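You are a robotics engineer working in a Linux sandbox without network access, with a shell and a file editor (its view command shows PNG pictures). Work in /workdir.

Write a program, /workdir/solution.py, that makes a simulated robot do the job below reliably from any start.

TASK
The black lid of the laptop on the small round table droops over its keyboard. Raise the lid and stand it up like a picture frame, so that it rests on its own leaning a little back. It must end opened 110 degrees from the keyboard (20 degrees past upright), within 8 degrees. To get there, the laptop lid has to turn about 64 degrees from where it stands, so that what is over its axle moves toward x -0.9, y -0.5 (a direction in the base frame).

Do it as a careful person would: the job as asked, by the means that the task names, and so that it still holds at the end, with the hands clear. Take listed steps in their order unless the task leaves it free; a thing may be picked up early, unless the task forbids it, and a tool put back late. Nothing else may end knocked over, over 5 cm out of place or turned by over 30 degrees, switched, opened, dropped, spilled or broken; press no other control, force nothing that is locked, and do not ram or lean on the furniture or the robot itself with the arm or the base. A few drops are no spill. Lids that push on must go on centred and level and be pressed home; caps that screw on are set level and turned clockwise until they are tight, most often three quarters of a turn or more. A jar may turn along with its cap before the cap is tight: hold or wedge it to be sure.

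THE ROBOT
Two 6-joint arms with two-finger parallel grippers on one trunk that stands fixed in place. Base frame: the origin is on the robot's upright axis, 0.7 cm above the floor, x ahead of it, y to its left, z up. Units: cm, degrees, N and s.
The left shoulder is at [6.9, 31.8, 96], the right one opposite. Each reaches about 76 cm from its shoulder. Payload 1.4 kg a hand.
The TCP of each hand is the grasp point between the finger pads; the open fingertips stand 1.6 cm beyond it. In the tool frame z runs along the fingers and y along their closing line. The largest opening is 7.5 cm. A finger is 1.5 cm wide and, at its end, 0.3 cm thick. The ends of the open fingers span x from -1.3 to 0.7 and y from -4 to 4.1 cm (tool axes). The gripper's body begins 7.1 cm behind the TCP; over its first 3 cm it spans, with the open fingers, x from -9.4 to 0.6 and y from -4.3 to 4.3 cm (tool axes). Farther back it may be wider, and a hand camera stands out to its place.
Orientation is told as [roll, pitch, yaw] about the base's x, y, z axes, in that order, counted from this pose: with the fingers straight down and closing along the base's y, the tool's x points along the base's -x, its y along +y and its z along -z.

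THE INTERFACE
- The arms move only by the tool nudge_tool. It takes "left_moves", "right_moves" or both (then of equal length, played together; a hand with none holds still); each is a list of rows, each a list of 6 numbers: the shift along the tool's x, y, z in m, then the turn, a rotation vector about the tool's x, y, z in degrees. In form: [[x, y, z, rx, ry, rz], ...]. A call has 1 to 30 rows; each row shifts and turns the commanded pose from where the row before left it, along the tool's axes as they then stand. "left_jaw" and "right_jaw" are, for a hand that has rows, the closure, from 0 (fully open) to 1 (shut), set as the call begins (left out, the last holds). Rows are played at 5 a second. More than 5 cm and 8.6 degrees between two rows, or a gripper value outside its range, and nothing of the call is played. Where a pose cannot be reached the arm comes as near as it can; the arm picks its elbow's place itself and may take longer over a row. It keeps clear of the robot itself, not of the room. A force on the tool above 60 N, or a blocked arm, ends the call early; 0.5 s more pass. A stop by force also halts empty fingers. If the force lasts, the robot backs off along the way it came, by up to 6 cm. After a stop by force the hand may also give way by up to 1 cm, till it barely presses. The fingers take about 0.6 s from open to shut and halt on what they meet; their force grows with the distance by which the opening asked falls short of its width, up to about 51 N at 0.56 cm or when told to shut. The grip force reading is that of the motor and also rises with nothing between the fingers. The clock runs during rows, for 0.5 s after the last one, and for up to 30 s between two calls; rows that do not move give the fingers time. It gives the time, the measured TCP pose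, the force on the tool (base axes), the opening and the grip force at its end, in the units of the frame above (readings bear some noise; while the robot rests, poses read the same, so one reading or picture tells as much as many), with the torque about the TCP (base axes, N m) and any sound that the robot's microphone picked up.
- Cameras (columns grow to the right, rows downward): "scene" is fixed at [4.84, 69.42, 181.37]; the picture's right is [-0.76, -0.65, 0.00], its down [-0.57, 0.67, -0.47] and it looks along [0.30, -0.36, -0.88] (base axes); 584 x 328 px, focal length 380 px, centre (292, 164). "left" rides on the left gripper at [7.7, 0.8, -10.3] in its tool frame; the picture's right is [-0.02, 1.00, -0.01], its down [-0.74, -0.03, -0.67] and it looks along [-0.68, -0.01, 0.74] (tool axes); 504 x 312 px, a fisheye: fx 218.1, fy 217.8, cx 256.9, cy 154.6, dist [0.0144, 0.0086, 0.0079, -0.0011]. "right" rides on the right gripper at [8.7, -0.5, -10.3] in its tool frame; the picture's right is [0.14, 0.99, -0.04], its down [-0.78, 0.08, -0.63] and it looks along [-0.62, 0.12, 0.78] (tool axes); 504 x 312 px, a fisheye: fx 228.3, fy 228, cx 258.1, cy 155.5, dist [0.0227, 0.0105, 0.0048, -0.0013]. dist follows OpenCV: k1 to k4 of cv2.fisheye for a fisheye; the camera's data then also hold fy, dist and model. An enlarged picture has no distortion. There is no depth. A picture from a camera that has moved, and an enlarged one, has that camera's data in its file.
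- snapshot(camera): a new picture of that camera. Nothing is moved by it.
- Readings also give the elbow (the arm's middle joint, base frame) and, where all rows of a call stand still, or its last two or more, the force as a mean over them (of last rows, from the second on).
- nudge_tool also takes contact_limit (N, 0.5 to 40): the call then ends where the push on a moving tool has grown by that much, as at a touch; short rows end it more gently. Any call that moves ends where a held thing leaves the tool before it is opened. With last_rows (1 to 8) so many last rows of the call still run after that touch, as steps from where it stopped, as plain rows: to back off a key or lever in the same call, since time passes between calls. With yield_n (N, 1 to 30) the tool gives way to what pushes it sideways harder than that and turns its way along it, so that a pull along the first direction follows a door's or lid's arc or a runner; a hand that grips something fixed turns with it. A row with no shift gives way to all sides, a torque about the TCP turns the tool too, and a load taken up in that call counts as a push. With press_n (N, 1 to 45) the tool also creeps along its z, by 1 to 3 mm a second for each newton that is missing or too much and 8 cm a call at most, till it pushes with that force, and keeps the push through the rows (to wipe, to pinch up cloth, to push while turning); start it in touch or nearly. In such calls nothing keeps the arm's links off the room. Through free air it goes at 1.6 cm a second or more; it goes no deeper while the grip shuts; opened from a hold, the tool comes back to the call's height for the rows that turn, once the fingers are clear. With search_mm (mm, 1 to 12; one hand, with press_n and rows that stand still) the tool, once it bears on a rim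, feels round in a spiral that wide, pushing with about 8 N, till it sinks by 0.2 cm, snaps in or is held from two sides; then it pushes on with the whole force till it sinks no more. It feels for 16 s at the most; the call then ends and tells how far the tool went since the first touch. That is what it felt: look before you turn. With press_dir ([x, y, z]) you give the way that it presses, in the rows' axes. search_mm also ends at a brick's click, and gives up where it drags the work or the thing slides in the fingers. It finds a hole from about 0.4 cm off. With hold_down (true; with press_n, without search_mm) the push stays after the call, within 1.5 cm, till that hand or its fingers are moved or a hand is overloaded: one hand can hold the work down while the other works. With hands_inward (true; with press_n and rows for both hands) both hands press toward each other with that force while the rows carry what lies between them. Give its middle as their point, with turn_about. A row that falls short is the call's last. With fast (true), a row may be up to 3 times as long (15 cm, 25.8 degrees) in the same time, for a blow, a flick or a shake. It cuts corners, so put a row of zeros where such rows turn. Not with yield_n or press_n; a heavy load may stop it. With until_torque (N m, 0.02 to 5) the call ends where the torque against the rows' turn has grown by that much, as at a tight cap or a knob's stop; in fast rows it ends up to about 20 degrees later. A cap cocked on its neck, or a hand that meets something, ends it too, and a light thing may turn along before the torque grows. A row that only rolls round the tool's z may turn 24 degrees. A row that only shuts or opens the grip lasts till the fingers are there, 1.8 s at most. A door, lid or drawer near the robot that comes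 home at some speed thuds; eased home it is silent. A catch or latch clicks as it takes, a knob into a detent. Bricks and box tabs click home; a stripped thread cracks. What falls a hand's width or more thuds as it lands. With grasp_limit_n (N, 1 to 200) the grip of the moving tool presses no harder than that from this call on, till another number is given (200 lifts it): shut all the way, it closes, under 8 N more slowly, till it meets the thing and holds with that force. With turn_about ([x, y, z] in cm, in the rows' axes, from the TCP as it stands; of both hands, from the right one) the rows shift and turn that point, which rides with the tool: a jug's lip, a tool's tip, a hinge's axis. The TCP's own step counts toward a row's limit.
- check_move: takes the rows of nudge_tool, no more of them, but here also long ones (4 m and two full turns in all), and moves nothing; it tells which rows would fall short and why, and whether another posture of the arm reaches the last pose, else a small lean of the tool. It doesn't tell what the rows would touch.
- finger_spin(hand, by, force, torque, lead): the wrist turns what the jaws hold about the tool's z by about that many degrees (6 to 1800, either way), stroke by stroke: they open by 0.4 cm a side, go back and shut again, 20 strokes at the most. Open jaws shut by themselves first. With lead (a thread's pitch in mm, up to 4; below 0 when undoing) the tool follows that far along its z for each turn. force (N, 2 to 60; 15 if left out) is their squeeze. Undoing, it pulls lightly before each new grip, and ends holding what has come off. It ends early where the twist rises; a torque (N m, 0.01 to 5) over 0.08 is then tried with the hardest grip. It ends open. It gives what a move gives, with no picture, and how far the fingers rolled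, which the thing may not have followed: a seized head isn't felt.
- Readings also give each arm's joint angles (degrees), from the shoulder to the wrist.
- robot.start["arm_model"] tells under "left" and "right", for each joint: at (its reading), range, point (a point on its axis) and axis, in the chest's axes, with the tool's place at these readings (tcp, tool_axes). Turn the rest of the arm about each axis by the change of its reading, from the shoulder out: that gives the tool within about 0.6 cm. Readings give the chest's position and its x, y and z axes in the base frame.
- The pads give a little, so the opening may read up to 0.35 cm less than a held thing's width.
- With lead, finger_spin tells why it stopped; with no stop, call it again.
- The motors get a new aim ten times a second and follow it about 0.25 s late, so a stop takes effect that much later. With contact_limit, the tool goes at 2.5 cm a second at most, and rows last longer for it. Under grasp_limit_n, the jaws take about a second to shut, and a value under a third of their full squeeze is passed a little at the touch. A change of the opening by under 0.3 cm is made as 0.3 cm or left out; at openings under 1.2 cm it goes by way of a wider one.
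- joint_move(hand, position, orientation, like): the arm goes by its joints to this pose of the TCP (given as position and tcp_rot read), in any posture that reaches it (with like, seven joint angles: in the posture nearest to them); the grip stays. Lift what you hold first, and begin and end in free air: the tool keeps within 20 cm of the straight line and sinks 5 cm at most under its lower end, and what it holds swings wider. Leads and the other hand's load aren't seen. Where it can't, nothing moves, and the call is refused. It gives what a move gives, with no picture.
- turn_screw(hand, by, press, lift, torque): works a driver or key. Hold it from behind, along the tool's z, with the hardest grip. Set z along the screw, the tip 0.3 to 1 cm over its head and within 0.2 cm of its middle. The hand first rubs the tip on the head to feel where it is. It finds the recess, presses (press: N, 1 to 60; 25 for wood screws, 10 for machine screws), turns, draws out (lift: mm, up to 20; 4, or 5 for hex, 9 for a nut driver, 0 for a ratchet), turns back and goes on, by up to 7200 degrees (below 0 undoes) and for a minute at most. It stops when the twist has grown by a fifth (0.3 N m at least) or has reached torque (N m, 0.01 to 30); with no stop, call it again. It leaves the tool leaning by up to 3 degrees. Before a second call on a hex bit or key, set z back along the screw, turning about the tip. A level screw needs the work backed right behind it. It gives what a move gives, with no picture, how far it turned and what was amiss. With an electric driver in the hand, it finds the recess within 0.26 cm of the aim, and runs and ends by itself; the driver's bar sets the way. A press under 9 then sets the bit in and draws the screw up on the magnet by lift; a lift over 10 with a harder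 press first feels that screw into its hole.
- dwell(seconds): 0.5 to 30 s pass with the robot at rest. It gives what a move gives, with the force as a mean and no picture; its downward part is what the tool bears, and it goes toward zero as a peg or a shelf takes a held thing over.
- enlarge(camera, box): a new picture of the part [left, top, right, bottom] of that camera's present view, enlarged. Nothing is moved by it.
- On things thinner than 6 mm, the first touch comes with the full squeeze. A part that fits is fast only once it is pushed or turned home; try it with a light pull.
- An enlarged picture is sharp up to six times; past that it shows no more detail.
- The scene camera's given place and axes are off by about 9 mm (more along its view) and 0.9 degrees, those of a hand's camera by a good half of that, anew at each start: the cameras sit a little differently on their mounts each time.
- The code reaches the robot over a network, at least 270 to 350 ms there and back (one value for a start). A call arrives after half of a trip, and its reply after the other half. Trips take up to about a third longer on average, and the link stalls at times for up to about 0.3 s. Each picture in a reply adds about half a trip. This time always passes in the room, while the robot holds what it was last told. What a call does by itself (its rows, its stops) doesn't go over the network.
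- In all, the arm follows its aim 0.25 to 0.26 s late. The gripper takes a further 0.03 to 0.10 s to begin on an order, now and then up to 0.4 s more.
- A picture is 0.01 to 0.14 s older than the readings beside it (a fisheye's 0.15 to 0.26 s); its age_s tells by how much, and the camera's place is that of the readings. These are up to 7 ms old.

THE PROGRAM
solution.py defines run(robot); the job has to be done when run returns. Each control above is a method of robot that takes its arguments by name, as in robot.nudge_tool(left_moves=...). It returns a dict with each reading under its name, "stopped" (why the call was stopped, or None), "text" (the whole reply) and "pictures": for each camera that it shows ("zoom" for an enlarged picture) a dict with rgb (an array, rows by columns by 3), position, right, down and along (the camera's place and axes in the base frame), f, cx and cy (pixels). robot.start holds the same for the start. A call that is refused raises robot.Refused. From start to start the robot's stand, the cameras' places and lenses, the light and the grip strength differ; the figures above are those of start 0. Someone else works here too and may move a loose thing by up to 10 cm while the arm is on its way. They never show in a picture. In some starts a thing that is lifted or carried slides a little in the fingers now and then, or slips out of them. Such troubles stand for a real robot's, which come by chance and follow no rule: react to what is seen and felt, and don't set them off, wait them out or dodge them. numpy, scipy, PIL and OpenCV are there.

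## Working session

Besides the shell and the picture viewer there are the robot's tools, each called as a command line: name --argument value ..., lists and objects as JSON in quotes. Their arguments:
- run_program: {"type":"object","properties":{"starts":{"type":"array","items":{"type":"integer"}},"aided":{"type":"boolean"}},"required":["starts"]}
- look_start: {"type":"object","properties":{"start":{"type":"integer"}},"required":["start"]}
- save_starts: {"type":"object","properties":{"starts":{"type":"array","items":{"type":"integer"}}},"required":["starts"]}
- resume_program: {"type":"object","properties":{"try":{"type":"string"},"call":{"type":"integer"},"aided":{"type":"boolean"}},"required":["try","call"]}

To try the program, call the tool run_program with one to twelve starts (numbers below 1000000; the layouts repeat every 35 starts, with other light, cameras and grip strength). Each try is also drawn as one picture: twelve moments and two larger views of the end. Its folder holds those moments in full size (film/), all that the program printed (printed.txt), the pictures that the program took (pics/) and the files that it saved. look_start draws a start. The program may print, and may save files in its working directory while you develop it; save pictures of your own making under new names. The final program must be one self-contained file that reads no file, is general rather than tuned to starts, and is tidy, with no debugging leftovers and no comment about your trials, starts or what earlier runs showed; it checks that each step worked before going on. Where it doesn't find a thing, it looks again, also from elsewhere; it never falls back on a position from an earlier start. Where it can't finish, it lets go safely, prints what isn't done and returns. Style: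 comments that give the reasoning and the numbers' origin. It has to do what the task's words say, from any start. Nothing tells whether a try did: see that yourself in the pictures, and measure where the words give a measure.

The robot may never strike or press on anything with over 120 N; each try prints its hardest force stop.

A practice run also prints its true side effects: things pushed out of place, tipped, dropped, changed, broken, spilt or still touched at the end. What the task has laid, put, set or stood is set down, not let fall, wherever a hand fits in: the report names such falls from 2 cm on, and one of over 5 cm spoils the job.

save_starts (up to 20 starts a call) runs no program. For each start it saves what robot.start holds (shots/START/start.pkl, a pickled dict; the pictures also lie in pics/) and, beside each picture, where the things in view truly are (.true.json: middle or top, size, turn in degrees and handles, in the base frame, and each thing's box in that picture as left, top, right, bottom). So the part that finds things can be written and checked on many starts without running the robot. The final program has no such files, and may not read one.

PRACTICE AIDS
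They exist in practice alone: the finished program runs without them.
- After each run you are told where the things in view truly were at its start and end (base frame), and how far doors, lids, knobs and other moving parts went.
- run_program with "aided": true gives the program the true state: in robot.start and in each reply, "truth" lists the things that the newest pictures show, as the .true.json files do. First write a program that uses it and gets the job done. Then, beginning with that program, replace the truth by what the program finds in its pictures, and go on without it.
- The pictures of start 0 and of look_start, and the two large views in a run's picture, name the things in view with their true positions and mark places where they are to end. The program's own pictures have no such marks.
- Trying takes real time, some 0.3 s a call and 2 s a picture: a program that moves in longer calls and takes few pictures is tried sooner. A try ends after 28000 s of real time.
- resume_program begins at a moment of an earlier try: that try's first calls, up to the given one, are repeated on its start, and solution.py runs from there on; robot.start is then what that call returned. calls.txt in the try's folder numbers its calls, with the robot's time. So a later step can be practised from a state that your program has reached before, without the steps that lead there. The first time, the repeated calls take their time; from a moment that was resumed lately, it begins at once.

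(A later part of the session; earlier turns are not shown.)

```bash
cd /workdir && cat src/3_arm.py
```

```text
# --------------------------------------------------------------------------------------------- arms

JOINTS = [0, 1, 3, 4, 5, 6]  # the third of the seven readings never moves
# The joints give like springs, so a hand pushes by being aimed beyond what it touches. These rates
# (N m a radian) come from the force readings set against how far the joints then lag.
STIFFNESS = np.array([80., 80., 80., 10., 10., 10.])
FLEX = .075  # the links bend by this share of the lag on top of it, unseen by the motors
# An arm counts as blocked once one joint lags by 28.6 degrees, or its strain comes to about 40: the
# tool's lag in cm plus half its lag in degrees.
MAX_LAG, MAX_STRAIN = 26, 37.5
OPEN = 7.5
FULL_GRIP = 200  # lifts the limit on the grip


class Arm:
    """An arm's kinematics and give. Its postures are arrays of the six joint angles."""

    def __init__(self, start, side):
        self.side, self.mirror = side, -1 if side == 'left' else 1
        model = start['arm_model'][side]
        chest, axes = np.array(start['chest position']), np.array(start['chest axes'])
        self.at = np.array(model['at'])[JOINTS]
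        self.points = np.array(model['point'])[JOINTS] @ axes + chest
        self.axes = unit(np.array(model['axis'])[JOINTS] @ axes)
        self.tcp = np.array(model['tcp']) @ axes + chest
        self.tool = Rotation.from_matrix((np.array(model['tool_axes']) @ axes).T).as_matrix()
        # Margins leave the joints room to push, and keep the elbow from stretching or folding fully.
        low, high = np.array(model['range'])[JOINTS].T
        self.low, self.high = low + [8, 8, 22, 8, 8, 8], high - [8, 8, 27, 18, 8, 3]
        self.aim = self.at.copy()
        self.read(start)

    def read(self, reply):
        self.joints = np.array(reply[self.side + '_joint angles'])[JOINTS]
        self.width = reply[self.side + '_width']
        self.force = np.array(reply[self.side + '_contact_force'])
        self.torque = np.array(reply[self.side + '_wrist_torque'])

    def chain(self, q):
        """The TCP, the tool's axes as columns, and a point and the axis of each joint."""
        rot, shift, points, axes = np.eye(3), np.zeros(3), [], []
        for point, axis, angle in zip(self.points, self.axes, q - self.at):
            points.append(rot @ point + shift)
            axes.append(rot @ axis)
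            step = turn(axis, angle)
            shift, rot = shift + rot @ (point - step @ point), rot @ step
        return rot @ self.tcp + shift, rot @ self.tool, np.array(points), np.array(axes)

    def pose(self, q):
        return self.chain(q)[:2]

    def place(self, q, on_tool=(0, 0, 0)):
        p, r = self.pose(q)
        return p + np.asarray(on_tool) @ r.T

    def bent(self):
        """The posture that the arm truly has under its load."""
        return self.joints - FLEX * (self.aim - self.joints)

    def balls(self, q, opening):
        """Centres and radii of balls that cover the fingers, the gripper, its camera and the forearm."""
        points = self.chain(q)[2]
        finger = np.array([[0, 0, 1, .8], [-1.5, 0, -2.5, 2], [-1.5, 1.4, -7, 2.5], [-7.5, 1.4, -7, 2.5]])
        finger[:, 1] += opening / 2
        hand = np.vstack([finger, finger * [1, -1, 1, 1],
                          [[-4.5, 0, -12, 3.5], [-4.5, 0, -17, 3.5], [4, 0, -12, 1], [9, 0, -11.8, 2.5]]])
        links = np.vstack([np.linspace(points[2], points[3], 5), (points[3] + points[4]) / 2])
        return np.vstack([self.place(q, hand[:, :3]), links]), np.r_[hand[:, 3], [4] * len(links)]

    def solve(self, errors, seed, hold=.01):
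        """The posture near the seed that makes the errors least."""
        seed = np.asarray(seed, float)
        return least_squares(lambda q: np.r_[errors(q), hold * (q - seed)], np.clip(seed, self.low + .1, self.high - .1),
                             bounds=(self.low, self.high), xtol=1e-4, ftol=1e-4).x

    def reach(self, point, rot, seed, on_tool=(0, 0, 0), cm_per_degree=.1):
        def errors(q):
            p, r = self.pose(q)
            return np.r_[p + r @ on_tool - point, cm_per_degree * degrees_of(rot.T @ r)]
        return self.solve(errors, seed, .001)

    def shifted(self, q, shift):
        p, r = self.pose(q)
        return self.reach(p + shift, r, q)

    def lead(self, q, point, force, moment=(0, 0, 0)):
        """How far beyond a posture the joints must be aimed to put this load on that point."""
        _, _, points, axes = self.chain(q)
        torques = np.sum(axes * (np.cross((point - points) / 100, force) + moment), axis=1)
        return np.degrees(torques / STIFFNESS) * (1 + FLEX)

    def strain(self, aim):
        (p0, r0), (p1, r1) = self.pose(self.joints), self.pose(aim)
        return np.linalg.norm(p1 - p0) + np.linalg.norm(degrees_of(r0.T @ r1)) / 2

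    def share(self, q, lead):
        """The share of a lead that the arm can give without counting as blocked."""
        for share in np.linspace(1, 0, 41):
            aim = q + share * lead
            if np.abs(aim - self.joints).max() <= MAX_LAG and self.strain(aim) <= MAX_STRAIN:
                break
        return share

    def pushing(self, q, on_tool, force):
        lead = self.lead(q, self.place(q, on_tool), force)
        return q + self.share(q, lead) * lead

    def went_slack(self):
        """Has the robot dropped a far aim? The shoulder then bears much less than its lag would give."""
        lag = (self.aim - self.joints)[1]
        borne = -self.lead(self.joints, self.place(self.joints), self.force, self.torque)[1]
        return self.strain(self.aim) > 25 and lag > 7 and borne < .3 * lag


class Rig:
    """Both arms, moved together by their joints."""

    def __init__(self, robot):
        self.robot = robot
        self.left, self.right = Arm(robot.start, 'left'), Arm(robot.start, 'right')

    def move(self, goals, jaws=None, step=3., wait=0, **options):
        """Aim each arm at its goal, in rows of at most step cm and 2.2 times as many degrees."""
        count = 1
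        while True:
            paths = {arm: [arm.pose(q) for q in np.linspace(arm.aim, goal, count + 1)] for arm, goal in goals.items()}
            rows = {arm: np.array([[*(r0.T @ (p1 - p0) / 100), *degrees_of(r0.T @ r1)]
                                   for (p0, r0), (p1, r1) in zip(path, path[1:])] + [[0] * 6] * wait)
                    for arm, path in paths.items()}
            longest = (np.linalg.norm(np.vstack(list(rows.values())).reshape(-1, 2, 3), axis=2) * [100, 1 / 2.2]).max()
            if longest <= step:
                break
            count = max(count + 1, int(count * longest / step))
        for arm, opening in (jaws or {}).items():
            options[arm.side + '_jaw'] = float(np.clip(1 - opening / OPEN, 0, 1))
        for first in range(0, count + wait, 30):
            moves = {arm.side + '_moves': rows[arm][first:first + 30].tolist() for arm in goals}
            reply = self.robot.nudge_tool(**moves, **options)
            if reply['stopped']:
                break
        for arm in (self.left, self.right):
            arm.read(reply)
            arm.aim = goals.get(arm, arm.aim)
        if reply['stopped'] or any(arm.went_slack() for arm in goals):
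            for arm in goals:  # a stop puts the aim where the hand is
                arm.aim = arm.joints + np.clip(FLEX * (arm.aim - arm.joints), -2, 2)
            raise Halted(reply['stopped'] or 'the arms went slack')


# ----------------------------------------------------------------------------------- hand postures

# From the laptop's middle, along and across the robot's line to it. From so high up most of the lid
# stands against the table, and the two cameras see it from behind and from the side.
EYES = dict(left=[-21, 18, 46], right=[-16, -32, 39])
CAMERA = np.array([9, 0, -11.8])  # the middle of a hand camera's housing, in tool axes
FINGERTIP = np.array([0, 0, 1.6])
# The right hand as a wedge under the lid: stage, opening, yaw, pitch, roll. It goes in lying flat,
# low enough for a lid at 45 degrees. With its tip kept on the seat it then rolls upright and opens,
# so that the top corner of the gripper, its heel, rises.
WEDGE = np.array([[0, 0, 74, 26, 68], [2, 0, 76, 36, 32], [3, 0, 82, 39, 13],
                  [4, 4, 85, 39, 12], [5, OPEN, 86, 39, 11], [6, OPEN, 88, 42, 2]])
MAX_SKEW = 77  # any flatter, and the far finger lands on the lid's back instead of behind its edge


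def pointing(laptop, yaw, pitch, roll):
    """Tool axes with the fingers turned left of the laptop's x by yaw, and down by pitch."""
    return laptop.axes @ Rotation.from_euler('ZYZ', [yaw, 90 + pitch, roll], degrees=True).as_matrix()


def view_pose(arm, target, aside=(0, 0, 0)):
    """Show the target in the part of the hand's picture that lies beside the shut fingers."""
    eye = target + turn(UP, bearing(target)) @ np.add(EYES[arm.side], aside)

    def errors(q):
        p, r = arm.pose(q)
        camera = p + r @ CAMERA
        return np.r_[.3 * (camera - eye), 40 * (unit((target - camera) @ r) - [-.4, .49 * arm.mirror, .775])]
    return arm.solve(errors, [20, 10, 70, 50, 90, -60])


def lower_tip(opening):
    return np.array([.7, -opening / 2 - .25, 1.6])


def heel(opening):
    return np.array([-9.4, max(4.3, opening / 2 + 2.8), -7])


def wedge_pose(arm, laptop, stage, spot, seed=None):
    """The posture and opening for a stage of the wedge, with the camera kept off the table and the lid."""
    opening, yaw, pitch, roll = (np.interp(stage, WEDGE[:, 0], column) for column in WEDGE.T[1:])
    wanted, tip = pointing(laptop, yaw, pitch, roll), lower_tip(opening)

    def errors(q):
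        p, r = arm.pose(q)
        off, (_, across, up) = laptop.axes.T @ (r - wanted), r @ (CAMERA - tip) @ laptop.axes
        return np.r_[2 * (p + r @ tip - laptop.world(spot)), 30 * off[2, 1],
                     [5, 5, 10] * off[:, 2], 3 * max(0, 2.4 - up), max(0, across + 9)]
    if seed is None:
        seed = arm.reach(laptop.world(spot), wanted, [5, 70, 60, 0, 45, 25], tip, cm_per_degree=.02)
    return arm.solve(errors, seed, .002), opening


def backstop_pose(arm, laptop, spot):
    """Shut fingers pointing at the laptop from behind; the right ones lie flatter, to pass under the left hand."""
    point = laptop.world(spot)
    rot = pointing(laptop, -20, 33, 90) if arm.side == 'left' else pointing(laptop, 40, 25, -90)
    seed = [arm.mirror * bearing(point - arm.points[0]), 60, 90, -30, 97, -85]
    return arm.reach(point, rot, seed, FINGERTIP, cm_per_degree=.02)


def pad_normal(arm, rot):
    """From the far finger, which goes behind the lid, toward the near one."""
    return rot[:, 1] * arm.mirror


def skew_of(arm, rot, laptop):
    """The angle between the pads and the lid. A far or low lid can only be taken askew."""
    along, _, normal = lid_axes(laptop.angle) @ (pad_normal(arm, rot) @ laptop.axes)
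    return np.degrees(np.arctan2(-along, normal))


def bite(arm, skew, shut=0):
    """Where the lid's edge lies on the far pad: 3.5 cm in, or as deep as the near finger allows.

    At shut 0 the jaws are wide open; at 1 the near fingertip touches the lid's back.
    """
    skew, thickness = np.radians(np.clip(skew, 5, MAX_SKEW - 1)), BACK - SCREEN
    depth = min(3.5, OPEN / np.tan(skew) - thickness / np.sin(skew))
    opening = OPEN + shut * (depth * np.tan(skew) + thickness / np.cos(skew) - OPEN)
    return FINGERTIP + [-.3, -arm.mirror * opening / 2, -depth]


def hook_pose(arm, laptop, across, seed=(25, 65, 30, 50, 88, -65), shut=0, wrist=66, least=6):
    """The posture astride the lid's top edge with the skew nearest to least, and that skew.

    The wrist is bent no further than given, since it must be aimed further still to pull.
    """
    edge = [LID_LENGTH, across, SCREEN] @ lid_axes(laptop.angle)

    def errors(q):
        p, r = arm.pose(q)
        skew = skew_of(arm, r, laptop)
        return np.r_[[10, 2, 10] * (laptop.local(p + r @ bite(arm, skew, shut)) - edge),
                     [30, 3] * (laptop.axes[:, 1] @ r[:, 1:]), .05 * (skew - least), .5 * max(0, q[3] - wrist)]
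    q = arm.solve(errors, seed)
    return q, skew_of(arm, arm.pose(q)[1], laptop)


class Hook:
    """A hand astride the lid's top edge, and the torque that it has found the lid to need.

    Its angles are the lid's to the table, whether the base lies flat or not.
    """

    def __init__(self, arm, laptop, across):
        self.arm, self.laptop, self.across, self.angle = arm, laptop, across, laptop.angle
        self.q, self.skew = hook_pose(arm, laptop, across)
        self.torque = self.shut = 0
        self.radius = self.first_radius = LID_LENGTH

    def pad(self):
        return self.laptop.local(self.arm.place(self.arm.bent(), bite(self.arm, self.skew) * [1, self.arm.width / OPEN, 1]))

    def feel(self):
        edge = self.pad()[::2]
        self.angle, self.radius = bearing(edge), np.linalg.norm(edge)

    def hauling(self, ahead, backed):
        """How the hand puts its torque on a lid so many degrees further on: aim, shove, opening and grip.

        A skewed pad would slide off the edge, so the hand also pushes down along the lid, enough to keep
        its force within a friction cone of 17 degrees, or a wider one where the arm is too weak for that.
        Shut fingers add a couple between the far pad and the near tip, which does not shove the laptop.
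        So much shove as the other hand answers (backed) is left in, though.
        """
        arm, torque, laptop = self.arm, self.torque, self.laptop.opened(self.angle + ahead)
        # The harder the pull, the more of the wrist's range is kept for aiming beyond the posture.
        q, skew = hook_pose(arm, laptop, self.across, self.q, self.shut, np.interp(torque, [1.5, 3.5], [66, 56]))
        along, hinge, normal = lid_axes(laptop.angle)
        pad = bite(arm, skew, self.shut)
        span = np.hypot(2 * pad[1], FINGERTIP[2] - pad[2]) / 100
        by_couple = np.interp(skew, [20, 35, 55, 68], [.9 * torque, .55 * torque - .8, .45 * torque - .7, 0])
        by_couple = min(max(by_couple, .9 * min(1, torque)), torque - backed * LID_LENGTH / 100)
        couple = np.clip(by_couple / span, 3, 40) * (self.shut == 1)
        force = (torque - couple * span) * 100 / LID_LENGTH
        for cone in np.arange(np.interp(skew, [40, 60], [28, 17]), 36, 3):
            least = np.interp(laptop.angle, [65, 85], [0, 1]) * max(.7 * force, 4 * self.shut)
            inward = 2 + max((force + couple + 3) * np.tan(np.radians(skew + ahead - cone)), least)
            inward += np.clip(8 * (self.radius - self.first_radius), 0, 12)  # the pad has begun to slide
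            if self.shut < 1:
                inward = min(inward, (force + 3) * np.tan(np.radians(min(80, skew + 10))))
            push = force * normal - inward * along
            lead = arm.lead(q, arm.place(q, pad), laptop.axes @ push, -couple * span * laptop.axes @ hinge)
            share = arm.share(q, lead)
            if share == 1:
                break
        self.q, self.skew, self.torque = q, skew, share * torque
        grip = ((force + 2 * couple) * np.cos(np.radians(skew)) + inward * np.sin(np.radians(skew))) / 2
        grip = max(8, grip * np.interp(skew, [10, 20], [1.4, 1]))
        return q + share * lead, -push[0], *((0, float(grip)) if self.shut == 1 else (2 * pad[1], FULL_GRIP))
```

```bash
cd /workdir && cat build.py ed.py && cat wrap.py && diff src/4_job.py src_v2_backstop/4_job.py; diff src/3_arm.py src_v2_backstop/3_arm.py; python build.py; cp wrap.py solution.py
```

```text
import glob,sys
src='\n\n'.join(open(f).read() for f in sorted(glob.glob('/workdir/src/*.py')))
open('/workdir/dev.py','w').write(src)
open('/workdir/final.py','w').write(''.join(l for l in src.splitlines(True) if 'LOG(' not in l and not l.startswith('LOG =')))
import glob
def sub(a,b,cnt=1):
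    hits=[f for f in glob.glob('/workdir/src/*.py') if a in open(f).read()]
    assert len(hits)==1,(len(hits),a)
    s=open(hits[0]).read();assert s.count(a)==cnt,(s.count(a),a);open(hits[0],'w').write(s.replace(a,b))
import sys; sys.path.insert(0,'/workdir')
import pickle, time, numpy as np, dev
from lib import truth, lidframe
def run(robot):
    data=[];lines=[];short=[];forces=[];moves=[];snaps=[];first={};errs=[];shares=[]
    class Spy:
        def __getattr__(s,n): return getattr(robot,n)
        def nudge_tool(s,**kw):
            r=robot.nudge_tool(**kw);moves[-1]['calls'].append((kw,{k:v for k,v in r.items() if k not in('pictures','truth')}));return r
        def snapshot(s,**kw):
            r=robot.snapshot(**kw);snaps.append(r);return r
    def log(j,tag,**k):
        if tag=='sight':
            fit=k['fit'];got=None
            for r in snaps: got=truth(r,'laptop lid') or got
            T=None
            if got:
                O,f,h,th=lidframe(got);T=dev.Laptop(O,np.degrees(np.arctan2(f[1],f[0])),th)
            data.append(dict(pics={c:p for r in snaps for c,p in r['pictures'].items()},true=T and T.numbers(),near=j.laptop.numbers(),home=j.home.numbers(),fit=fit.laptop.numbers(),slips=fit.slips,shares=fit.shares,views={c:(v.pivot,v.slip,v.doubt) for c,v in k['views'].items()},things=[r.get('truth') for r in snaps]))
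            snaps.clear();L=T or fit.laptop;first.setdefault('L',L);d=first['L'].local(L.world(dev.CENTRE))-dev.CENTRE
            s=f'{L.angle:.0f}({d[0]:.0f} {d[1]:.0f}){L.yaw-first["L"].yaw:.0f}'.replace('-0','0')
            e=np.r_[L.local(fit.laptop.hinge),(fit.laptop.numbers()-L.numbers())[3:]]
            if len(data)>1: errs.append(e)
            shares.append(max(fit.shares[1:]))
            lines.append(f'sight {s} err {e.round(1)} shares {np.round(fit.shares,2)}')
            if not short or not short[-1].endswith(s+'|'): short.append(s+'|')
            return
        if tag=='pull':forces.append(k['T'])
        lines.append(tag+' '+' '.join('%s %.0f'%x for x in k.items())+' w%.1f %.1f'%(j.left.width,j.right.width)+f' F {j.left.force.round(0)} {j.right.force.round(0)}')
    dev.LOG=log;old=dev.Rig.move
    def move(self,goals,*a,**k):
        moves.append(dict(before={x.side:(x.aim.copy(),x.joints.copy()) for x in(self.left,self.right)},goals={x.side:q for x,q in goals.items()},calls=[],line=len(lines)));return old(self,goals,*a,**k)
    dev.Rig.move=move
    for nm in('wedge','drag','pull','guide','unfold'):
        def wrap(j,*a,f=getattr(dev.Hands,nm),nm=nm,**k):
            short.append((nm[0].upper() if nm!='drag' else ('D' if k.get('held') else a[0].side[0].upper())+'%+.0f'%a[2])+' ');return f(j,*a,**k)
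        setattr(dev.Hands,nm,wrap)
    t=time.process_time()
    try: dev.run(Spy())
    finally:
        pickle.dump((({k:v for k,v in robot.start.items() if k!='pictures'}),moves),open('moves.pkl','wb'));pickle.dump(data,open('data.pkl','wb'))
        open('log.txt','w').write('\n'.join(lines)+'\n')
        print('T%.0f'%np.median(forces or [0]),''.join(short),'err',' '.join('%.1f'%x for x in np.abs(errs).max(axis=0)),'sh %.2f'%min(shares),'cpu %.0f'%(time.process_time()-t))
350,361c350,380
<     def swing(self, hook, by):
<         """Tip the whole laptop about its rear edge. The jaws lever it, as they close or open on the skewed lid."""
<         left, flat = self.left, hook.laptop
<         for angle in np.linspace(hook.angle, hook.angle + by, 2 + int(abs(by) / 3)):
<             hook.q, hook.skew = hook_pose(left, flat.opened(angle), hook.across, hook.q, **SQUARE)
<             pad, along = bite(left, hook.skew, 1), flat.axes @ lid_axes(angle)[0]
<             inward = np.interp(hook.skew, [20, 45, 60], [3, P.get('i1', 7), P.get('i2', 10)]) + np.clip(8 * (hook.radius - hook.first_radius), 0, 8)
<             lead = left.lead(hook.q, left.place(hook.q, pad), -inward * along, -P.get('cp', 1.1) * flat.axes[:, 1])
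<             self.move({left: hook.q + lead}, {left: 2 * pad[1] - P.get('sq', .3)}, step=1, grasp_limit_n=40)
<             hook.feel()
<             LOG(self, 'rear', s=hook.skew, est=hook.angle, r=hook.radius * 10)
<         hook.torque = hook.shut = 1
---
>     def rear(self, hook):
>         """Tip the laptop up on its rear edge, till the lid stands where the left hand can pinch it squarely."""
>         flat, first = self.laptop, hook.angle
> 
>         def spot(off):  # the right fingers back the lid 2 cm above the hinge, clear of what lies on the table
>             return [2, PULL_ACROSS, off] @ lid_axes(hook.angle) - [np.radians(hook.angle - first) * BASE_HEIGHT, 0, 0]
> 
>         def backing(shove):
>             q = backstop_pose(self.right, flat, spot(BACK))
>             return self.right.pushing(q, FINGERTIP, flat.axes @ lid_axes(hook.angle)[2] * min(0, 4 - shove))
> 
>         outside = backstop_pose(self.right, flat, [-4, -24, 12])
>         self.travel(self.right, outside)
>         try:
>             self.move({self.right: backstop_pose(self.right, flat, spot(6))})
>             self.move({self.right: backing(0)}, step=1)
>             goal = first + min(84 - flat.angle, MAX_TILT)
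>             for _ in range(30):
>                 hook.shut, hook.torque = min(1, hook.shut + .25 * (hook.angle > goal - 12)), min(2.2, hook.torque)
>                 self.haul(hook, goal, backing)
>                 self.laptop = flat.opened(flat.angle, hook.angle - first)
>                 LOG(self, 'rear', s=hook.skew, T=hook.torque * 10, est=hook.angle, r=hook.radius * 10)
>                 if hook.shut == 1 and hook.angle > goal - 3:
>                     hook.torque, left = 1, self.left
>                     q = hook_pose(left, flat.opened(hook.angle), hook.across, hook.q, **SQUARE)[0]
>                     lead = left.lead(q, left.place(q), -3 * UP, -.7 * flat.axes[:, 1])
>                     return self.move({left: q + lead, self.right: backing(0)}, {left: 0}, wait=4, grasp_limit_n=35)
>             raise Halted('the laptop has not come up on its edge')
>         finally:
>             for q in (backstop_pose(self.right, flat, spot(4)), outside):
>                 self.move({self.right: q}, step=2)
368,369c387
<         left, flat = self.left, self.laptop
<         with self.astride(left, PULL_ACROSS) as hook:
---
>         with self.astride(self.left, PULL_ACROSS) as hook:
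371,385c389,394
<                 # By feel, sliding is much like tipping. So it goes by short stages, and the right hand looks on.
<                 goal = min(84 - flat.angle, MAX_TILT)
<                 for _ in range(7):
<                     by = min(P.get('by', 10), goal - self.laptop.tilt)
<                     self.laptop = self.laptop.opened(self.laptop.angle, self.laptop.tilt + by)
<                     self.swing(hook, by)
<                     self.observe(arms=[self.right])
<                     self.busy, hook.laptop = True, self.laptop.opened(self.laptop.angle)
<                     hook.feel()
<                     hook.first_radius, hook.across = hook.radius, hook.pad()[1]
<                     LOG(self, 'seen', est=hook.angle, r=hook.radius * 10)
<                     if self.laptop.tilt > goal - 5 or apart(self.laptop, flat) > 7:
<                         break
<                 if self.laptop.tilt < goal / 2:
<                     raise Halted('the laptop has not come up on its edge')
---
>                 self.rear(hook)
>                 self.observe(arms=[self.right])
>                 self.busy, hook.laptop = True, self.laptop.opened(self.laptop.angle)
>                 hook.feel()
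>                 hook.first_radius, hook.across = hook.radius, hook.pad()[1]
>                 LOG(self, 'rear', est=hook.angle, r=hook.radius * 10)
391,393c400,407
<                 if self.laptop.tilt > 4:
<                     self.swing(hook, -self.laptop.tilt - 4)
<                 self.laptop = hook.laptop.opened(hook.angle)
---
>                 # If it is still up, the pinch lets it down by degrees.
>                 left, tilt = self.left, self.laptop.tilt
>                 for up in np.linspace(1, 0, int(tilt / 3) + 1)[1:]:
>                     hook.q, skew = hook_pose(left, hook.laptop.opened(hook.angle - (1 - up) * tilt), hook.across, hook.q, up)
>                     pad = bite(left, skew, up)
>                     self.move({left: left.pushing(hook.q, pad, -3 * UP)}, {left: 2 * pad[1]}, grasp_limit_n=35)
>                     LOG(self, 'down', s=skew)
>                 self.laptop = hook.laptop.opened(hook.angle - tilt)
```

run_program --starts '[42,45,51,57,58,68]' --aided true

```text
start 42: the program ran to its end; ended at 171 s after 100 calls; force stops 0; side effects: none; picture: runs/042_start42/film.png
truly, at the start (base frame, cm): laptop lid middle [54.4, 40.1, 84.6], turned to 46.4 degrees (shut 0.0, open 130.0); parts carton middle [29.3, 61.7, 79.8], turned 145.0 degrees; parts box lid middle [34.8, 53.8, 79.4], turned 125.0 degrees; small parts box middle [34.8, 53.8, 77.1], turned 125.0 degrees; water bottle middle [46.7, 64.6, 88.3], turned -176.0 degrees; bottle cap middle [46.7, 64.6, 103.1], turned -176.0 degrees; small screwdriver middle [22.8, 32.6, 75.4], turned -34.0 degrees; supplies carton middle [65.7, -33.7, 62.3], turned 131.0 degrees
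truly, at the end (base frame, cm): laptop lid middle [43.1, 33.5, 87.0], turned to 102.9 degrees (shut 0.0, open 130.0); bottle cap middle [46.7, 64.6, 103.1], turned -176.0 degrees; laptop cable plug middle [60.6, 25.0, 75.5], turned -154.0 degrees; adapter lead middle [64.3, 20.0, 75.0]; parts box lid middle [34.4, 54.3, 79.4], turned 118.0 degrees; water bottle middle [46.7, 64.6, 88.3], turned -176.0 degrees
truly, parts that move: laptop lid turns from 0 (shut) to 130 (open) degrees: 46.4 at the start, 45.7 to 108.8 on the way, 102.9 at the end; laptop power key slides from 0 (shut) to 1 (open) mm: -0 at the start, -0 to -0 on the way, -0 at the end
Done: the lid stands at 104 degrees.
T0 46(0 0)0|L+0 46(0 0)0|54(0 0)0|G 54(0 0)0|103(-11 3)-1|G 103(-11 3)-1|103(-3 -1)-2| err 0.4 0.6 0.4 1.5 1.2 0.0 sh 0.65 cpu 38

start 45: the program ran to its end; ended at 535 s after 305 calls; force stops 0; side effects: red driver on the floor; laptop was pushed out of place; blue driver was pushed out of place; red driver was pushed out of place; laptop lid is still touched; picture: runs/042_start45/film.png
truly, at the start (base frame, cm): laptop lid middle [63.5, 1.9, 84.4], turned to 51.0 degrees (shut 0.0, open 130.0); parts carton middle [53.9, 34.1, 78.6], turned 126.0 degrees; parts box lid middle [56.4, 24.5, 78.6], turned 101.0 degrees; small parts box middle [56.4, 24.5, 76.3], turned 101.0 degrees; small screwdriver middle [31.6, 15.4, 74.5], turned -86.0 degrees; adapter lead middle [65.2, -19.7, 74.2]; small screwdriver middle [38.2, 3.6, 74.5], turned 146.0 degrees; water bottle middle [72.3, 26.3, 87.5], turned 123.0 degrees; bottle cap middle [72.3, 26.3, 102.3], turned 123.0 degrees; laptop middle [68.3, 1.4, 74.6], turned 174.0 degrees
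truly, at the end (base frame, cm): laptop lid middle [16.6, 10.3, 81.8], turned to 59.6 degrees (shut 0.0, open 130.0); laptop middle [26.2, 10.3, 74.1], turned 180.0 degrees; laptop cable plug middle [23.8, -5.2, 73.2], turned 180.0 degrees; adapter lead middle [24.6, -11.4, 72.5]; usb adapter middle [28.9, -15.4, 69.2], turned -33.0 degrees
truly, parts that move: laptop lid turns from 0 (shut) to 130 (open) degrees: 51 at the start, 50.6 to 60.2 on the way, 59.6 at the end; laptop power key slides from 0 (shut) to 1 (open) mm: -0 at the start, -0 to -0 on the way, -0 at the end
A step was halted: the laptop has not come up on its edge
Not done: the laptop has slid too far to go on safely. The lid was last at 79 degrees, and the laptop 42 cm from its place.
T11 51(0 0)0|W 51(0 0)0|59(1 0)-3|D+0 58(-8 0)2|D-4 58(-12 -1)2|P 58(-12 -1)2|60(-14 0)4|U 60(-14 0)4|60(-16 -1)0|60(-22 0)-3|60(-23 -1)-6|60(-24 -1)-10|U 60(-24 -1)-10|60(-27 0)-13|60(-28 -1)-15|60(-28 -1)-17|60(-42 5)6| err 1.0 0.9 4.5 1.9 21.4 23.0 sh 0.24 cpu 91

start 51: the program ran to its end; ended at 535 s after 276 calls; force stops 0; side effects: none; picture: runs/042_start51/film.png
truly, at the start (base frame, cm): laptop lid middle [63.4, -2.0, 84.5], turned to 61.0 degrees (shut 0.0, open 130.0); parts carton middle [55.9, 29.8, 78.0], turned 131.0 degrees; parts box lid middle [58.1, 19.6, 77.7], turned 104.0 degrees; small parts box middle [58.1, 19.6, 75.4], turned 104.0 degrees; small screwdriver middle [38.1, 11.0, 73.7], turned -33.0 degrees; small screwdriver middle [38.0, -2.8, 73.7], turned 144.0 degrees; adapter lead middle [65.8, -23.9, 73.3]; laptop cable plug middle [64.9, -17.8, 73.8], turned 171.0 degrees; water bottle middle [75.8, 18.2, 86.6], turned 66.0 degrees; bottle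 cap middle [75.8, 18.2, 101.5], turned 66.0 degrees; usb cable middle [76.7, -14.4, 73.7]; laptop middle [69.8, -2.9, 73.8], turned 171.0 degrees
truly, at the end (base frame, cm): laptop lid middle [50.6, -0.7, 84.7], turned to 112.1 degrees (shut 0.0, open 130.0); bottle cap middle [75.8, 18.2, 101.5], turned 66.0 degrees; laptop cable plug middle [62.1, -17.8, 73.8], turned 173.0 degrees; adapter lead middle [62.1, -24.1, 73.5]; parts box lid middle [58.1, 19.6, 77.7], turned 104.0 degrees; water bottle middle [75.8, 18.2, 86.6], turned 66.0 degrees; laptop power key middle [60.3, 10.5, 74.6], slid to -0.0 (shut 0.0, open 0.1); small parts box middle [58.1, 19.6, 75.4], turned 104.0 degrees; small screwdriver middle [38.1, 11.0, 73.7], turned -33.0 degrees
truly, parts that move: laptop lid turns from 0 (shut) to 130 (open) degrees: 61 at the start, 58.9 to 112.2 on the way, 112.1 at the end; laptop power key slides from 0 (shut) to 1 (open) mm: -0 at the start, -0 to -0 on the way, -0 at the end
A step was halted: stopped in row 3 (left hand): the held thing left the tool; the commanded pose is now the measured one
Done: the lid stands at 112 degrees.
T24 61(0 0)0|W 61(0 0)0|61(0 0)1|D+2 60(-5 -1)2|P 60(-5 -1)2|60(-5 -1)6|D-2 59(-12 -3)5|P 59(-12 -3)5|59(-12 -3)7|P 59(-12 -3)7|112(-13 -3)8|G 112(-13 -3)8|112(-3 0)1| err 0.9 0.5 1.0 0.4 1.0 0.0 sh 0.67 cpu 76

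start 57: the program ran to its end; ended at 1272 s after 691 calls; force stops 0; side effects: cable plug on the floor; usb cable on the floor; usb cable was pushed out of place; picture: runs/042_start57/film.png
truly, at the start (base frame, cm): laptop lid middle [57.5, -10.7, 85.1], turned to 62.4 degrees (shut 0.0, open 130.0); laptop cable plug middle [56.9, -26.7, 74.3], turned 163.0 degrees; adapter lead middle [56.8, -32.8, 73.8]; parts carton middle [61.2, 22.1, 78.3], turned 72.0 degrees; small screwdriver middle [29.2, -14.1, 74.1], turned 64.0 degrees; parts box lid middle [56.0, 12.2, 78.1], turned 98.0 degrees; small parts box middle [56.0, 12.2, 75.9], turned 98.0 degrees; usb adapter middle [61.0, -36.2, 70.6], turned 6.0 degrees; small screwdriver middle [32.2, 7.3, 74.1], turned -48.0 degrees; laptop middle [63.9, -12.7, 74.2], turned 163.0 degrees; usb cable middle [71.4, -24.0, 73.8]; water bottle middle [72.0, 7.0, 87.1], turned 27.0 degrees; bottle cap middle [72.0, 7.0, 101.9], turned 27.0 degrees
truly, at the end (base frame, cm): laptop lid middle [46.0, -7.5, 84.4], turned to 120.2 degrees (shut 0.0, open 130.0); adapter lead middle [57.0, -32.2, 74.0]; laptop cable plug middle [57.2, -25.9, 74.3], turned 167.0 degrees; usb adapter middle [57.6, -36.5, 69.4], turned 12.0 degrees; laptop middle [63.1, -11.3, 74.2], turned 167.0 degrees; bottle cap middle [73.4, 7.2, 101.9], turned 33.0 degrees; laptop power key middle [58.0, 2.4, 75.1], slid to -0.0 (shut 0.0, open 0.1); water bottle middle [73.4, 7.2, 87.1], turned 33.0 degrees; small screwdriver middle [29.2, -14.1, 74.1], turned 64.0 degrees; parts box lid middle [56.8, 15.5, 78.1], turned 81.0 degrees
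truly, parts that move: laptop lid turns from 0 (shut) to 130 (open) degrees: 62.4 at the start, 61.7 to 120.9 on the way, 120.2 at the end; laptop power key slides from 0 (shut) to 1 (open) mm: -0 at the start, -0 to -0 on the way, -0 at the end
A step was halted: stopped in row 5 (left hand): the held thing left the tool; the commanded pose is now the measured one
A step was halted: stopped in row 5 (left hand): the held thing left the tool; the commanded pose is now the measured one
Not done: the steps have run out. The lid was last at 120 degrees, and the laptop 2 cm from its place.
T33 62(0 0)0|W 62(0 0)0|63(0 0)0|D+0 62(-8 0)3|D-4 62(-12 -1)3|P 62(-12 -1)3|119(-20 4)-7|G 119(-20 4)-7|121(-22 5)8|G 121(-22 5)8|120(0 0)1|G 120(0 0)1|120(-1 1)5|G 120(-1 1)5|120(-1 1)4|G 120(-1 1)4|120(-1 1)6|G 120(-1 1)6|G 120(-1 1)6|120(-1 1)5|G 120(-1 1)5|G 120(-1 1)5|120(-1 1)6|G 120(-1 1)6|120(-1 1)5|G 120(-1 1)5|120(-1 1)6|G 120(-1 1)6|G 120(-1 1)6|120(-1 1)5|G 120(-1 1)5|G 120(-1 1)5|120(-1 1)4| err 0.4 1.2 0.2 0.8 17.5 0.0 sh 0.00 cpu 255

start 58: the simulator could not run this start; take another

start 68: the program ran to its end; ended at 419 s after 220 calls; force stops 0; side effects: none; picture: runs/042_start68/film.png
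truly, at the start (base frame, cm): laptop lid middle [66.0, -1.6, 84.7], turned to 45.7 degrees (shut 0.0, open 130.0); small screwdriver middle [35.2, 12.5, 75.6], turned -90.0 degrees; parts box lid middle [59.4, 20.5, 79.5], turned 109.0 degrees; small parts box middle [59.4, 20.5, 77.2], turned 109.0 degrees; parts carton middle [63.4, 30.3, 79.5], turned 158.0 degrees; adapter lead middle [65.5, -23.1, 75.1]; small screwdriver middle [37.2, 3.3, 75.6], turned 129.0 degrees; water bottle middle [73.4, 24.1, 88.4], turned 53.0 degrees; bottle cap middle [73.4, 24.1, 103.3], turned 53.0 degrees; laptop middle [70.0, -2.3, 75.6], turned 170.0 degrees
truly, at the end (base frame, cm): laptop lid middle [50.7, 0.4, 86.6], turned to 110.7 degrees (shut 0.0, open 130.0); bottle cap middle [73.4, 24.1, 103.3], turned 53.0 degrees; adapter lead middle [61.2, -23.3, 75.2]; laptop cable plug middle [61.3, -17.0, 75.6], turned 171.0 degrees; parts box lid middle [59.4, 20.5, 79.5], turned 109.0 degrees; water bottle middle [73.4, 24.1, 88.4], turned 53.0 degrees; laptop power key middle [60.6, 11.3, 76.4], slid to -0.0 (shut 0.0, open 0.1); usb adapter middle [64.5, -27.3, 71.6], turned 1.0 degrees
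truly, parts that move: laptop lid turns from 0 (shut) to 130 (open) degrees: 45.7 at the start, 45.3 to 111 on the way, 110.7 at the end; laptop power key slides from 0 (shut) to 1 (open) mm: -0 at the start, -0 to -0 on the way, -0 at the end
Done: the lid stands at 111 degrees.
T21 46(0 0)0|W 46(0 0)0|66(0 2)1|P 66(0 2)1|65(-1 2)7|D-2 64(-11 -3)7|P 64(-11 -3)7|111(-12 -2)9|G 111(-12 -2)9|111(-3 0)1| err 1.1 0.5 0.5 0.5 1.4 0.0 sh 0.64 cpu 57
```

View /workdir/runs/042_start57/film.png

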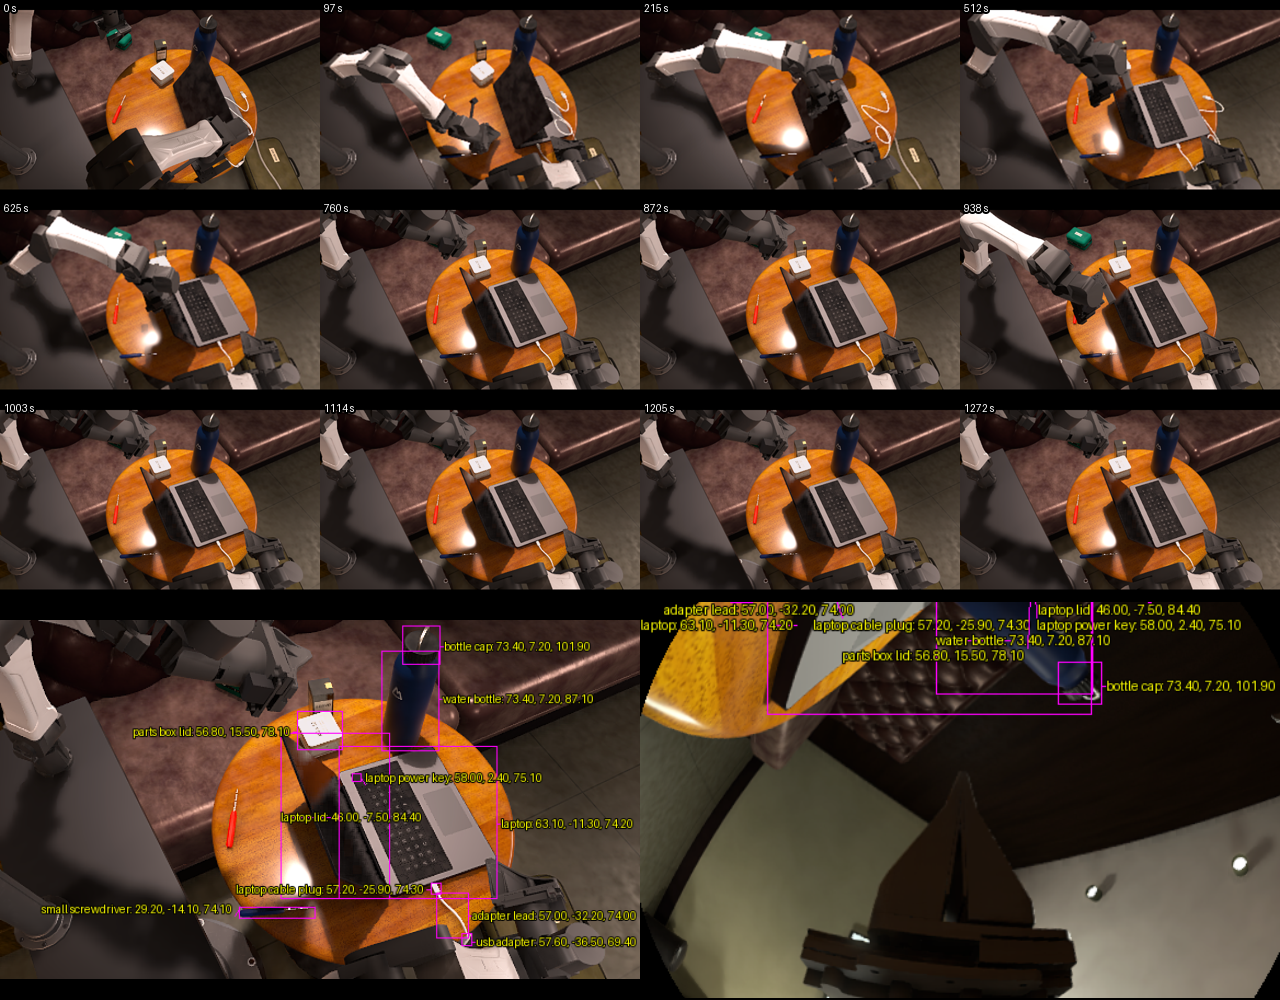

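```bash
cd /workdir && grep -n -v "^wedge\|^drag\|^guide" runs/042_start57/log.txt | cut -c1-150 | head -110
```

```text
1:sight 62(0 0)0 err [ 0.3  0.5 -0.6 -0.4 -0.8 -0. ] shares [0.43 0.74 0.75]
2:sight 62(0 0)0 err [ 0.1  0.4 -0.2 -0.3 -0.5 -0. ] shares [0.38 0.71 0.86]
3:sight 62(0 0)0 err [ 0.   0.3 -0.2 -0.8 -0.2  0. ] shares [0.78 0.86]
4:seated f 139 h -117 z -9 w0.0 0.0 F [-1.  0. -1.] [-4. -1. 12.]
20:sight 63(0 0)0 err [ 0.1  0.6 -0.2 -0.4 -0.5 -0. ] shares [0.3  0.72 0.74]
21:sight 63(0 0)0 err [ 0.1  0.5 -0.2 -0.7 -0.3  0. ] shares [0.77 0.83]
22:seated f 141 h -116 z -9 w0.0 0.0 F [ 0. -2. -0.] [-6.  0. 14.]
23:straddled skew 70 est 64 r 236 w7.5 0.0 F [ 4. -2.  6.] [-4. -0. 12.]
35:off  w7.5 0.0 F [-4.  4. -5.] [ 4. -2. 12.]
36:sight 62(-8 0)3 err [ 0.1  0.4 -0.2  0.  -0.8 -0. ] shares [0.41 0.69 0.77]
37:sight 62(-8 0)3 err [ 0.3  0.4 -0.2 -0.5 -0.   0. ] shares [0.94 0.73]
38:seated f 141 h -116 z -10 w0.0 0.0 F [ 3. -4.  3.] [-3. -1. 12.]
39:straddled skew 54 est 61 r 224 w7.5 0.0 F [ 9. -5.  3.] [-3. -2. 10.]
46:off  w7.5 0.0 F [-4.  2. -1.] [ 5. -1. 12.]
47:sight 62(-12 -1)3 err [-0.1  0.4 -0.2  0.4 -0.9 -0. ] shares [0.41 0.74 0.82]
48:sight 62(-12 -1)3 err [ 0.2  0.5 -0.2 -0.3  0.1 -0. ] shares [0.93 0.81]
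49:seated f 167 h -116 z -11 w0.0 0.0 F [ 2. -4.  3.] [-4. -2. 13.]
50:straddled skew 49 est 60 r 217 w7.5 0.0 F [-4.  7. -1.] [-5. -1. 29.]
51:pull s 46 T 5 N 30 est 60 a -0 r 217 f 163 h -116 w7.5 0.0 F [ 7. -5.  1.] [-5. -0. 32.]
52:pull s 47 T 7 N 30 est 60 a -0 r 217 f 164 h -115 w6.9 0.0 F [ 5. -0. -1.] [-7. -1. 31.]
53:pull s 49 T 8 N 30 est 61 a 0 r 216 f 164 h -114 w6.3 0.0 F [ 3.  4. -2.] [-6.  2. 31.]
54:pull s 49 T 10 N 30 est 63 a -0 r 215 f 163 h -112 w5.7 0.0 F [5. 4. 1.] [-7.  0. 31.]
55:pull s 48 T 14 N 30 est 64 a -0 r 215 f 162 h -111 w5.8 0.0 F [4. 4. 6.] [-5.  0. 30.]
56:pull s 47 T 19 N 30 est 64 a 0 r 215 f 165 h -111 w5.8 0.0 F [11. -2.  8.] [-7.  0. 29.]
57:pull s 47 T 23 N 30 est 64 a 1 r 216 f 165 h -110 w5.8 0.0 F [11. -0.  8.] [-8.  1. 30.]
58:pull s 48 T 27 N 30 est 65 a 1 r 216 f 165 h -110 w5.8 0.0 F [10.  2.  7.] [-8.  1. 30.]
59:pull s 47 T 30 N 30 est 65 a 1 r 217 f 165 h -110 w5.8 0.0 F [13. -0.  6.] [-7.  1. 28.]
60:pull s 47 T 33 N 30 est 65 a 1 r 216 f 164 h -109 w5.8 0.0 F [14.  0.  7.] [-7.  0. 28.]
61:pull s 47 T 37 N 30 est 65 a 1 r 216 f 164 h -108 w5.8 0.0 F [9. 6. 4.] [-8.  1. 26.]
62:pull s 46 T 40 N 30 est 66 a 1 r 217 f 164 h -108 w5.7 0.0 F [16.  0.  6.] [-8.  1. 28.]
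63:pull s 46 T 41 N 30 est 68 a 1 r 218 f 164 h -108 w5.3 0.0 F [17. -1.  8.] [-8.  1. 28.]
64:pull s 44 T 44 N 30 est 68 a 1 r 216 f 164 h -108 w5.2 0.0 F [14.  1.  8.] [-9.  3. 27.]
65:pull s 43 T 45 N 30 est 70 a 1 r 216 f 164 h -108 w4.9 0.0 F [14.  3.  9.] [-9.  2. 28.]
66:pull s 41 T 44 N 30 est 73 a 1 r 217 f 164 h -108 w4.4 0.0 F [18. -3. 10.] [-9.  2. 28.]
67:pull s 38 T 45 N 30 est 75 a 1 r 216 f 164 h -108 w4.1 0.0 F [16. -0.  8.] [-8.  2. 29.]
68:pull s 36 T 44 N 30 est 78 a 1 r 216 f 164 h -108 w3.7 0.0 F [16. -2.  7.] [-8.  2. 28.]
69:pull s 33 T 45 N 30 est 80 a 1 r 215 f 164 h -108 w3.5 0.0 F [15. -0.  6.] [-8.  1. 27.]
70:pull s 31 T 46 N 30 est 83 a 1 r 216 f 164 h -107 w3.4 0.0 F [13.  2.  7.] [-8.  2. 28.]
71:pull s 29 T 43 N 30 est 87 a 1 r 216 f 164 h -107 w2.7 0.0 F [16. -5. 10.] [-9.  2. 28.]
72:pull s 24 T 38 N 30 est 93 a 1 r 216 f 164 h -107 w2.1 0.0 F [15. -5. 10.] [-7.  2. 27.]
73:pull s 19 T 33 N 30 est 99 a 1 r 215 f 164 h -106 w1.4 0.0 F [12. -3. 13.] [-8.  0. 28.]
74:pull s 14 T 28 N 30 est 108 a 1 r 215 f 163 h -105 w0.6 0.0 F [ 7. -2. 10.] [-6.  2. 29.]
75:pull s 7 T 26 N 30 est 111 a 1 r 217 f 158 h -102 w0.6 0.0 F [8. 1. 7.] [-3.  2. 28.]
76:sight 119(-20 4)-7 err [ 0.2  0.6 -0.2 -0.8  0.6  0. ] shares [0.79 0.   0.72]
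77:sight 119(-20 4)-7 err [ 0.   0.5 -0.2 -0.7  0.7  0. ] shares [0.8 0. ]
78:sight 119(-20 4)-7 err [ 0.3  0.4 -0.2 -0.7  0.4  0. ] shares [0.78 0.   0.77]
79:straddled skew 134 est 119 r 230 w7.5 0.0 F [ 0. -1.  6.] [ 7.  0. -0.]
80:pinched  w4.6 0.0 F [-2.  0. 11.] [ 8.  1. -2.]
91:off  w7.4 0.0 F [-4. -2. -1.] [ 8.  1. -0.]
92:sight 121(-22 5)8 err [ 0.2  0.6 -0.2 -0.7 -0.2  0. ] shares [0.53 0.   0.55]
93:sight 121(-22 5)8 err [ 0.2  0.5 -0.2 -0.8  0.5  0. ] shares [0.77 0.  ]
94:sight 121(-22 5)8 err [ 0.4  0.4 -0.2 -0.8  0.2  0. ] shares [0.77 0.   0.82]
95:straddled skew 2 est 120 r 220 w7.5 0.0 F [ 4. -4.  3.] [ 4.  1. -0.]
96:pinched  w0.5 0.0 F [ 1. -1.  0.] [ 3.  1. -0.]
114:off  w7.5 0.0 F [ 4. -6.  2.] [ 4.  1. -2.]
115:sight 120(0 0)1 err [ 0.1  0.9 -0.2 -0.   0.3  0. ] shares [0.69 0.01 0.92]
116:sight 120(0 0)1 err [ 0.   0.4 -0.2 -0.3  0.4  0. ] shares [0.67 0.  ]
117:sight 120(0 0)1 err [ 0.1  1.  -0.2  0.   0.3  0. ] shares [0.69 0.01 0.9 ]
118:straddled skew 1 est 119 r 217 w7.5 0.0 F [ 6. -4.  3.] [-4.  1.  2.]
119:pinched  w0.5 0.0 F [-2.  2.  0.] [-4.  1.  1.]
123:off  w7.5 0.0 F [-3.  4. -3.] [-4.  1.  3.]
124:sight 120(-1 1)5 err [ 0.1  0.9 -0.2 -0.3  0.2  0. ] shares [0.72 0.02 0.92]
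125:sight 120(-1 1)5 err [ 0.1  1.2 -0.2 -0.3  0.5  0. ] shares [0.63 0.03]
126:sight 120(-1 1)5 err [ 0.1  0.9 -0.2 -0.3  0.2  0. ] shares [0.71 0.03 0.9 ]
127:straddled skew 2 est 119 r 217 w7.5 0.0 F [ 5. -5.  4.] [-3.  0. -1.]
128:pinched  w0.5 0.0 F [-4.  4.  0.] [-3.  1. -1.]
139:off  w7.5 0.0 F [ 4. -6.  2.] [-3.  0. -1.]
140:sight 120(-1 1)4 err [ 0.1  0.8 -0.2 -0.3  0.2  0. ] shares [0.69 0.02 0.91]
141:sight 120(-1 1)4 err [ 0.   1.  -0.2 -0.2  0.5  0. ] shares [0.62 0.03]
142:sight 120(-1 1)4 err [ 0.   0.6 -0.2 -0.3  0.2  0. ] shares [0.69 0.   0.93]
143:straddled skew 2 est 120 r 218 w7.5 0.0 F [ 6. -5.  3.] [-7.  2.  2.]
144:pinched  w0.5 0.0 F [-1. -1.  2.] [-6.  1.  3.]
155:off  w7.5 0.0 F [ 1. -2. -0.] [-6.  1.  3.]
156:sight 120(-1 1)6 err [ 0.2  0.8 -0.2 -0.5  0.2  0. ] shares [0.7  0.02 0.92]
157:sight 120(-1 1)6 err [ 0.3  1.1 -0.2 -0.4  0.5  0. ] shares [0.63 0.03]
158:sight 120(-1 1)6 err [ 0.2  0.9 -0.2 -0.4  0.2  0. ] shares [0.69 0.01 0.91]
159:straddled skew 2 est 119 r 218 w7.5 0.0 F [ 6. -4.  3.] [-4.  0.  1.]
160:pinched  w0.5 0.0 F [ 1. -1.  2.] [-5.  1.  1.]
164:off  w7.5 0.0 F [ 5. -6.  4.] [-4.  1.  2.]
165:sight 120(-1 1)6 err [ 0.2  0.8 -0.2 -0.5  0.2  0. ] shares [0.71 0.03 0.93]
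166:sight 120(-1 1)6 err [ 0.2  1.2 -0.2 -0.5  0.5  0. ] shares [0.63 0.03]
167:sight 120(-1 1)6 err [ 0.2  0.6 -0.2 -0.7  0.2  0. ] shares [0.69 0.   0.93]
168:straddled skew 2 est 119 r 214 w7.5 0.0 F [ 7. -5.  3.] [-2.  1.  1.]
169:pinched  w0.5 0.0 F [-4.  4.  0.] [-4.  1.  0.]
173:off  w7.5 0.0 F [ 5. -7.  2.] [-2.  1.  1.]
174:sight 120(-1 1)5 err [ 0.1  0.8 -0.2 -0.5  0.1  0. ] shares [0.7  0.02 0.91]
175:sight 120(-1 1)5 err [ 0.1  1.1 -0.2 -0.5  0.4  0. ] shares [0.6  0.03]
176:sight 120(-1 1)5 err [ 0.1  0.6 -0.2 -0.6  0.1  0. ] shares [0.69 0.   0.91]
177:straddled skew 2 est 119 r 217 w7.5 0.0 F [ 6. -5.  4.] [-4.  1.  2.]
178:pinched  w0.5 0.0 F [ 0. -2.  2.] [-4.  1.  2.]
182:off  w7.5 0.0 F [ 5. -5.  2.] [-4.  0.  1.]
183:sight 120(-1 1)5 err [ 0.2  0.9 -0.2 -0.6  0.2  0. ] shares [0.7  0.03 0.92]
184:sight 120(-1 1)5 err [  0.2   1.1  -0.2  -0.3 -14.9   0. ] shares [0.64 0.02]
185:sight 120(-1 1)5 err [ 0.1  0.5 -0.2 -0.7  0.1  0. ] shares [0.71 0.   0.92]
186:straddled skew 2 est 119 r 214 w7.5 0.0 F [ 5. -3.  2.] [-4.  0.  2.]
187:pinched  w0.5 0.0 F [-2.  2.  0.] [-4.  1.  2.]
191:off  w7.5 0.0 F [ 3. -2. -1.] [-4.  0.  2.]
192:sight 120(-1 1)6 err [ 0.1  0.8 -0.2 -0.3  0.2  0. ] shares [0.7  0.02 0.92]
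193:sight 120(-1 1)6 err [ 0.1  1.1 -0.2 -0.3  0.5  0. ] shares [0.62 0.02]
194:sight 120(-1 1)6 err [ 0.1  0.6 -0.2 -0.5  0.2  0. ] shares [0.7  0.   0.92]
195:straddled skew 2 est 119 r 214 w7.5 0.0 F [ 6. -6.  2.] [-2. -1.  0.]
196:pinched  w0.5 0.0 F [-0. -1.  1.] [-3.  1.  2.]
200:off  w7.5 0.0 F [ 0. -1. -2.] [-2.  0.  1.]
201:sight 120(-1 1)5 err [ 0.1  0.8 -0.2 -0.2  0.2  0. ] shares [0.68 0.02 0.92]
202:sight 120(-1 1)5 err [ -0.    1.2  -0.2  -0.  -16.7   0. ] shares [0.67 0.03]
203:sight 120(-1 1)5 err [ 0.1  0.4 -0.2 -0.4  0.1  0. ] shares [0.7  0.   0.92]
204:straddled skew 2 est 119 r 214 w7.5 0.0 F [4. 0. 2.] [-6.  0.  3.]
205:pinched  w0.5 0.0 F [-1.  1.  0.] [-5.  1.  1.]
209:off  w7.5 0.0 F [ 5. -6.  3.] [-5.  0.  3.]
210:sight 120(-1 1)6 err [ 0.1  0.8 -0.2 -0.5  0.2  0. ] shares [0.69 0.03 0.93]
```

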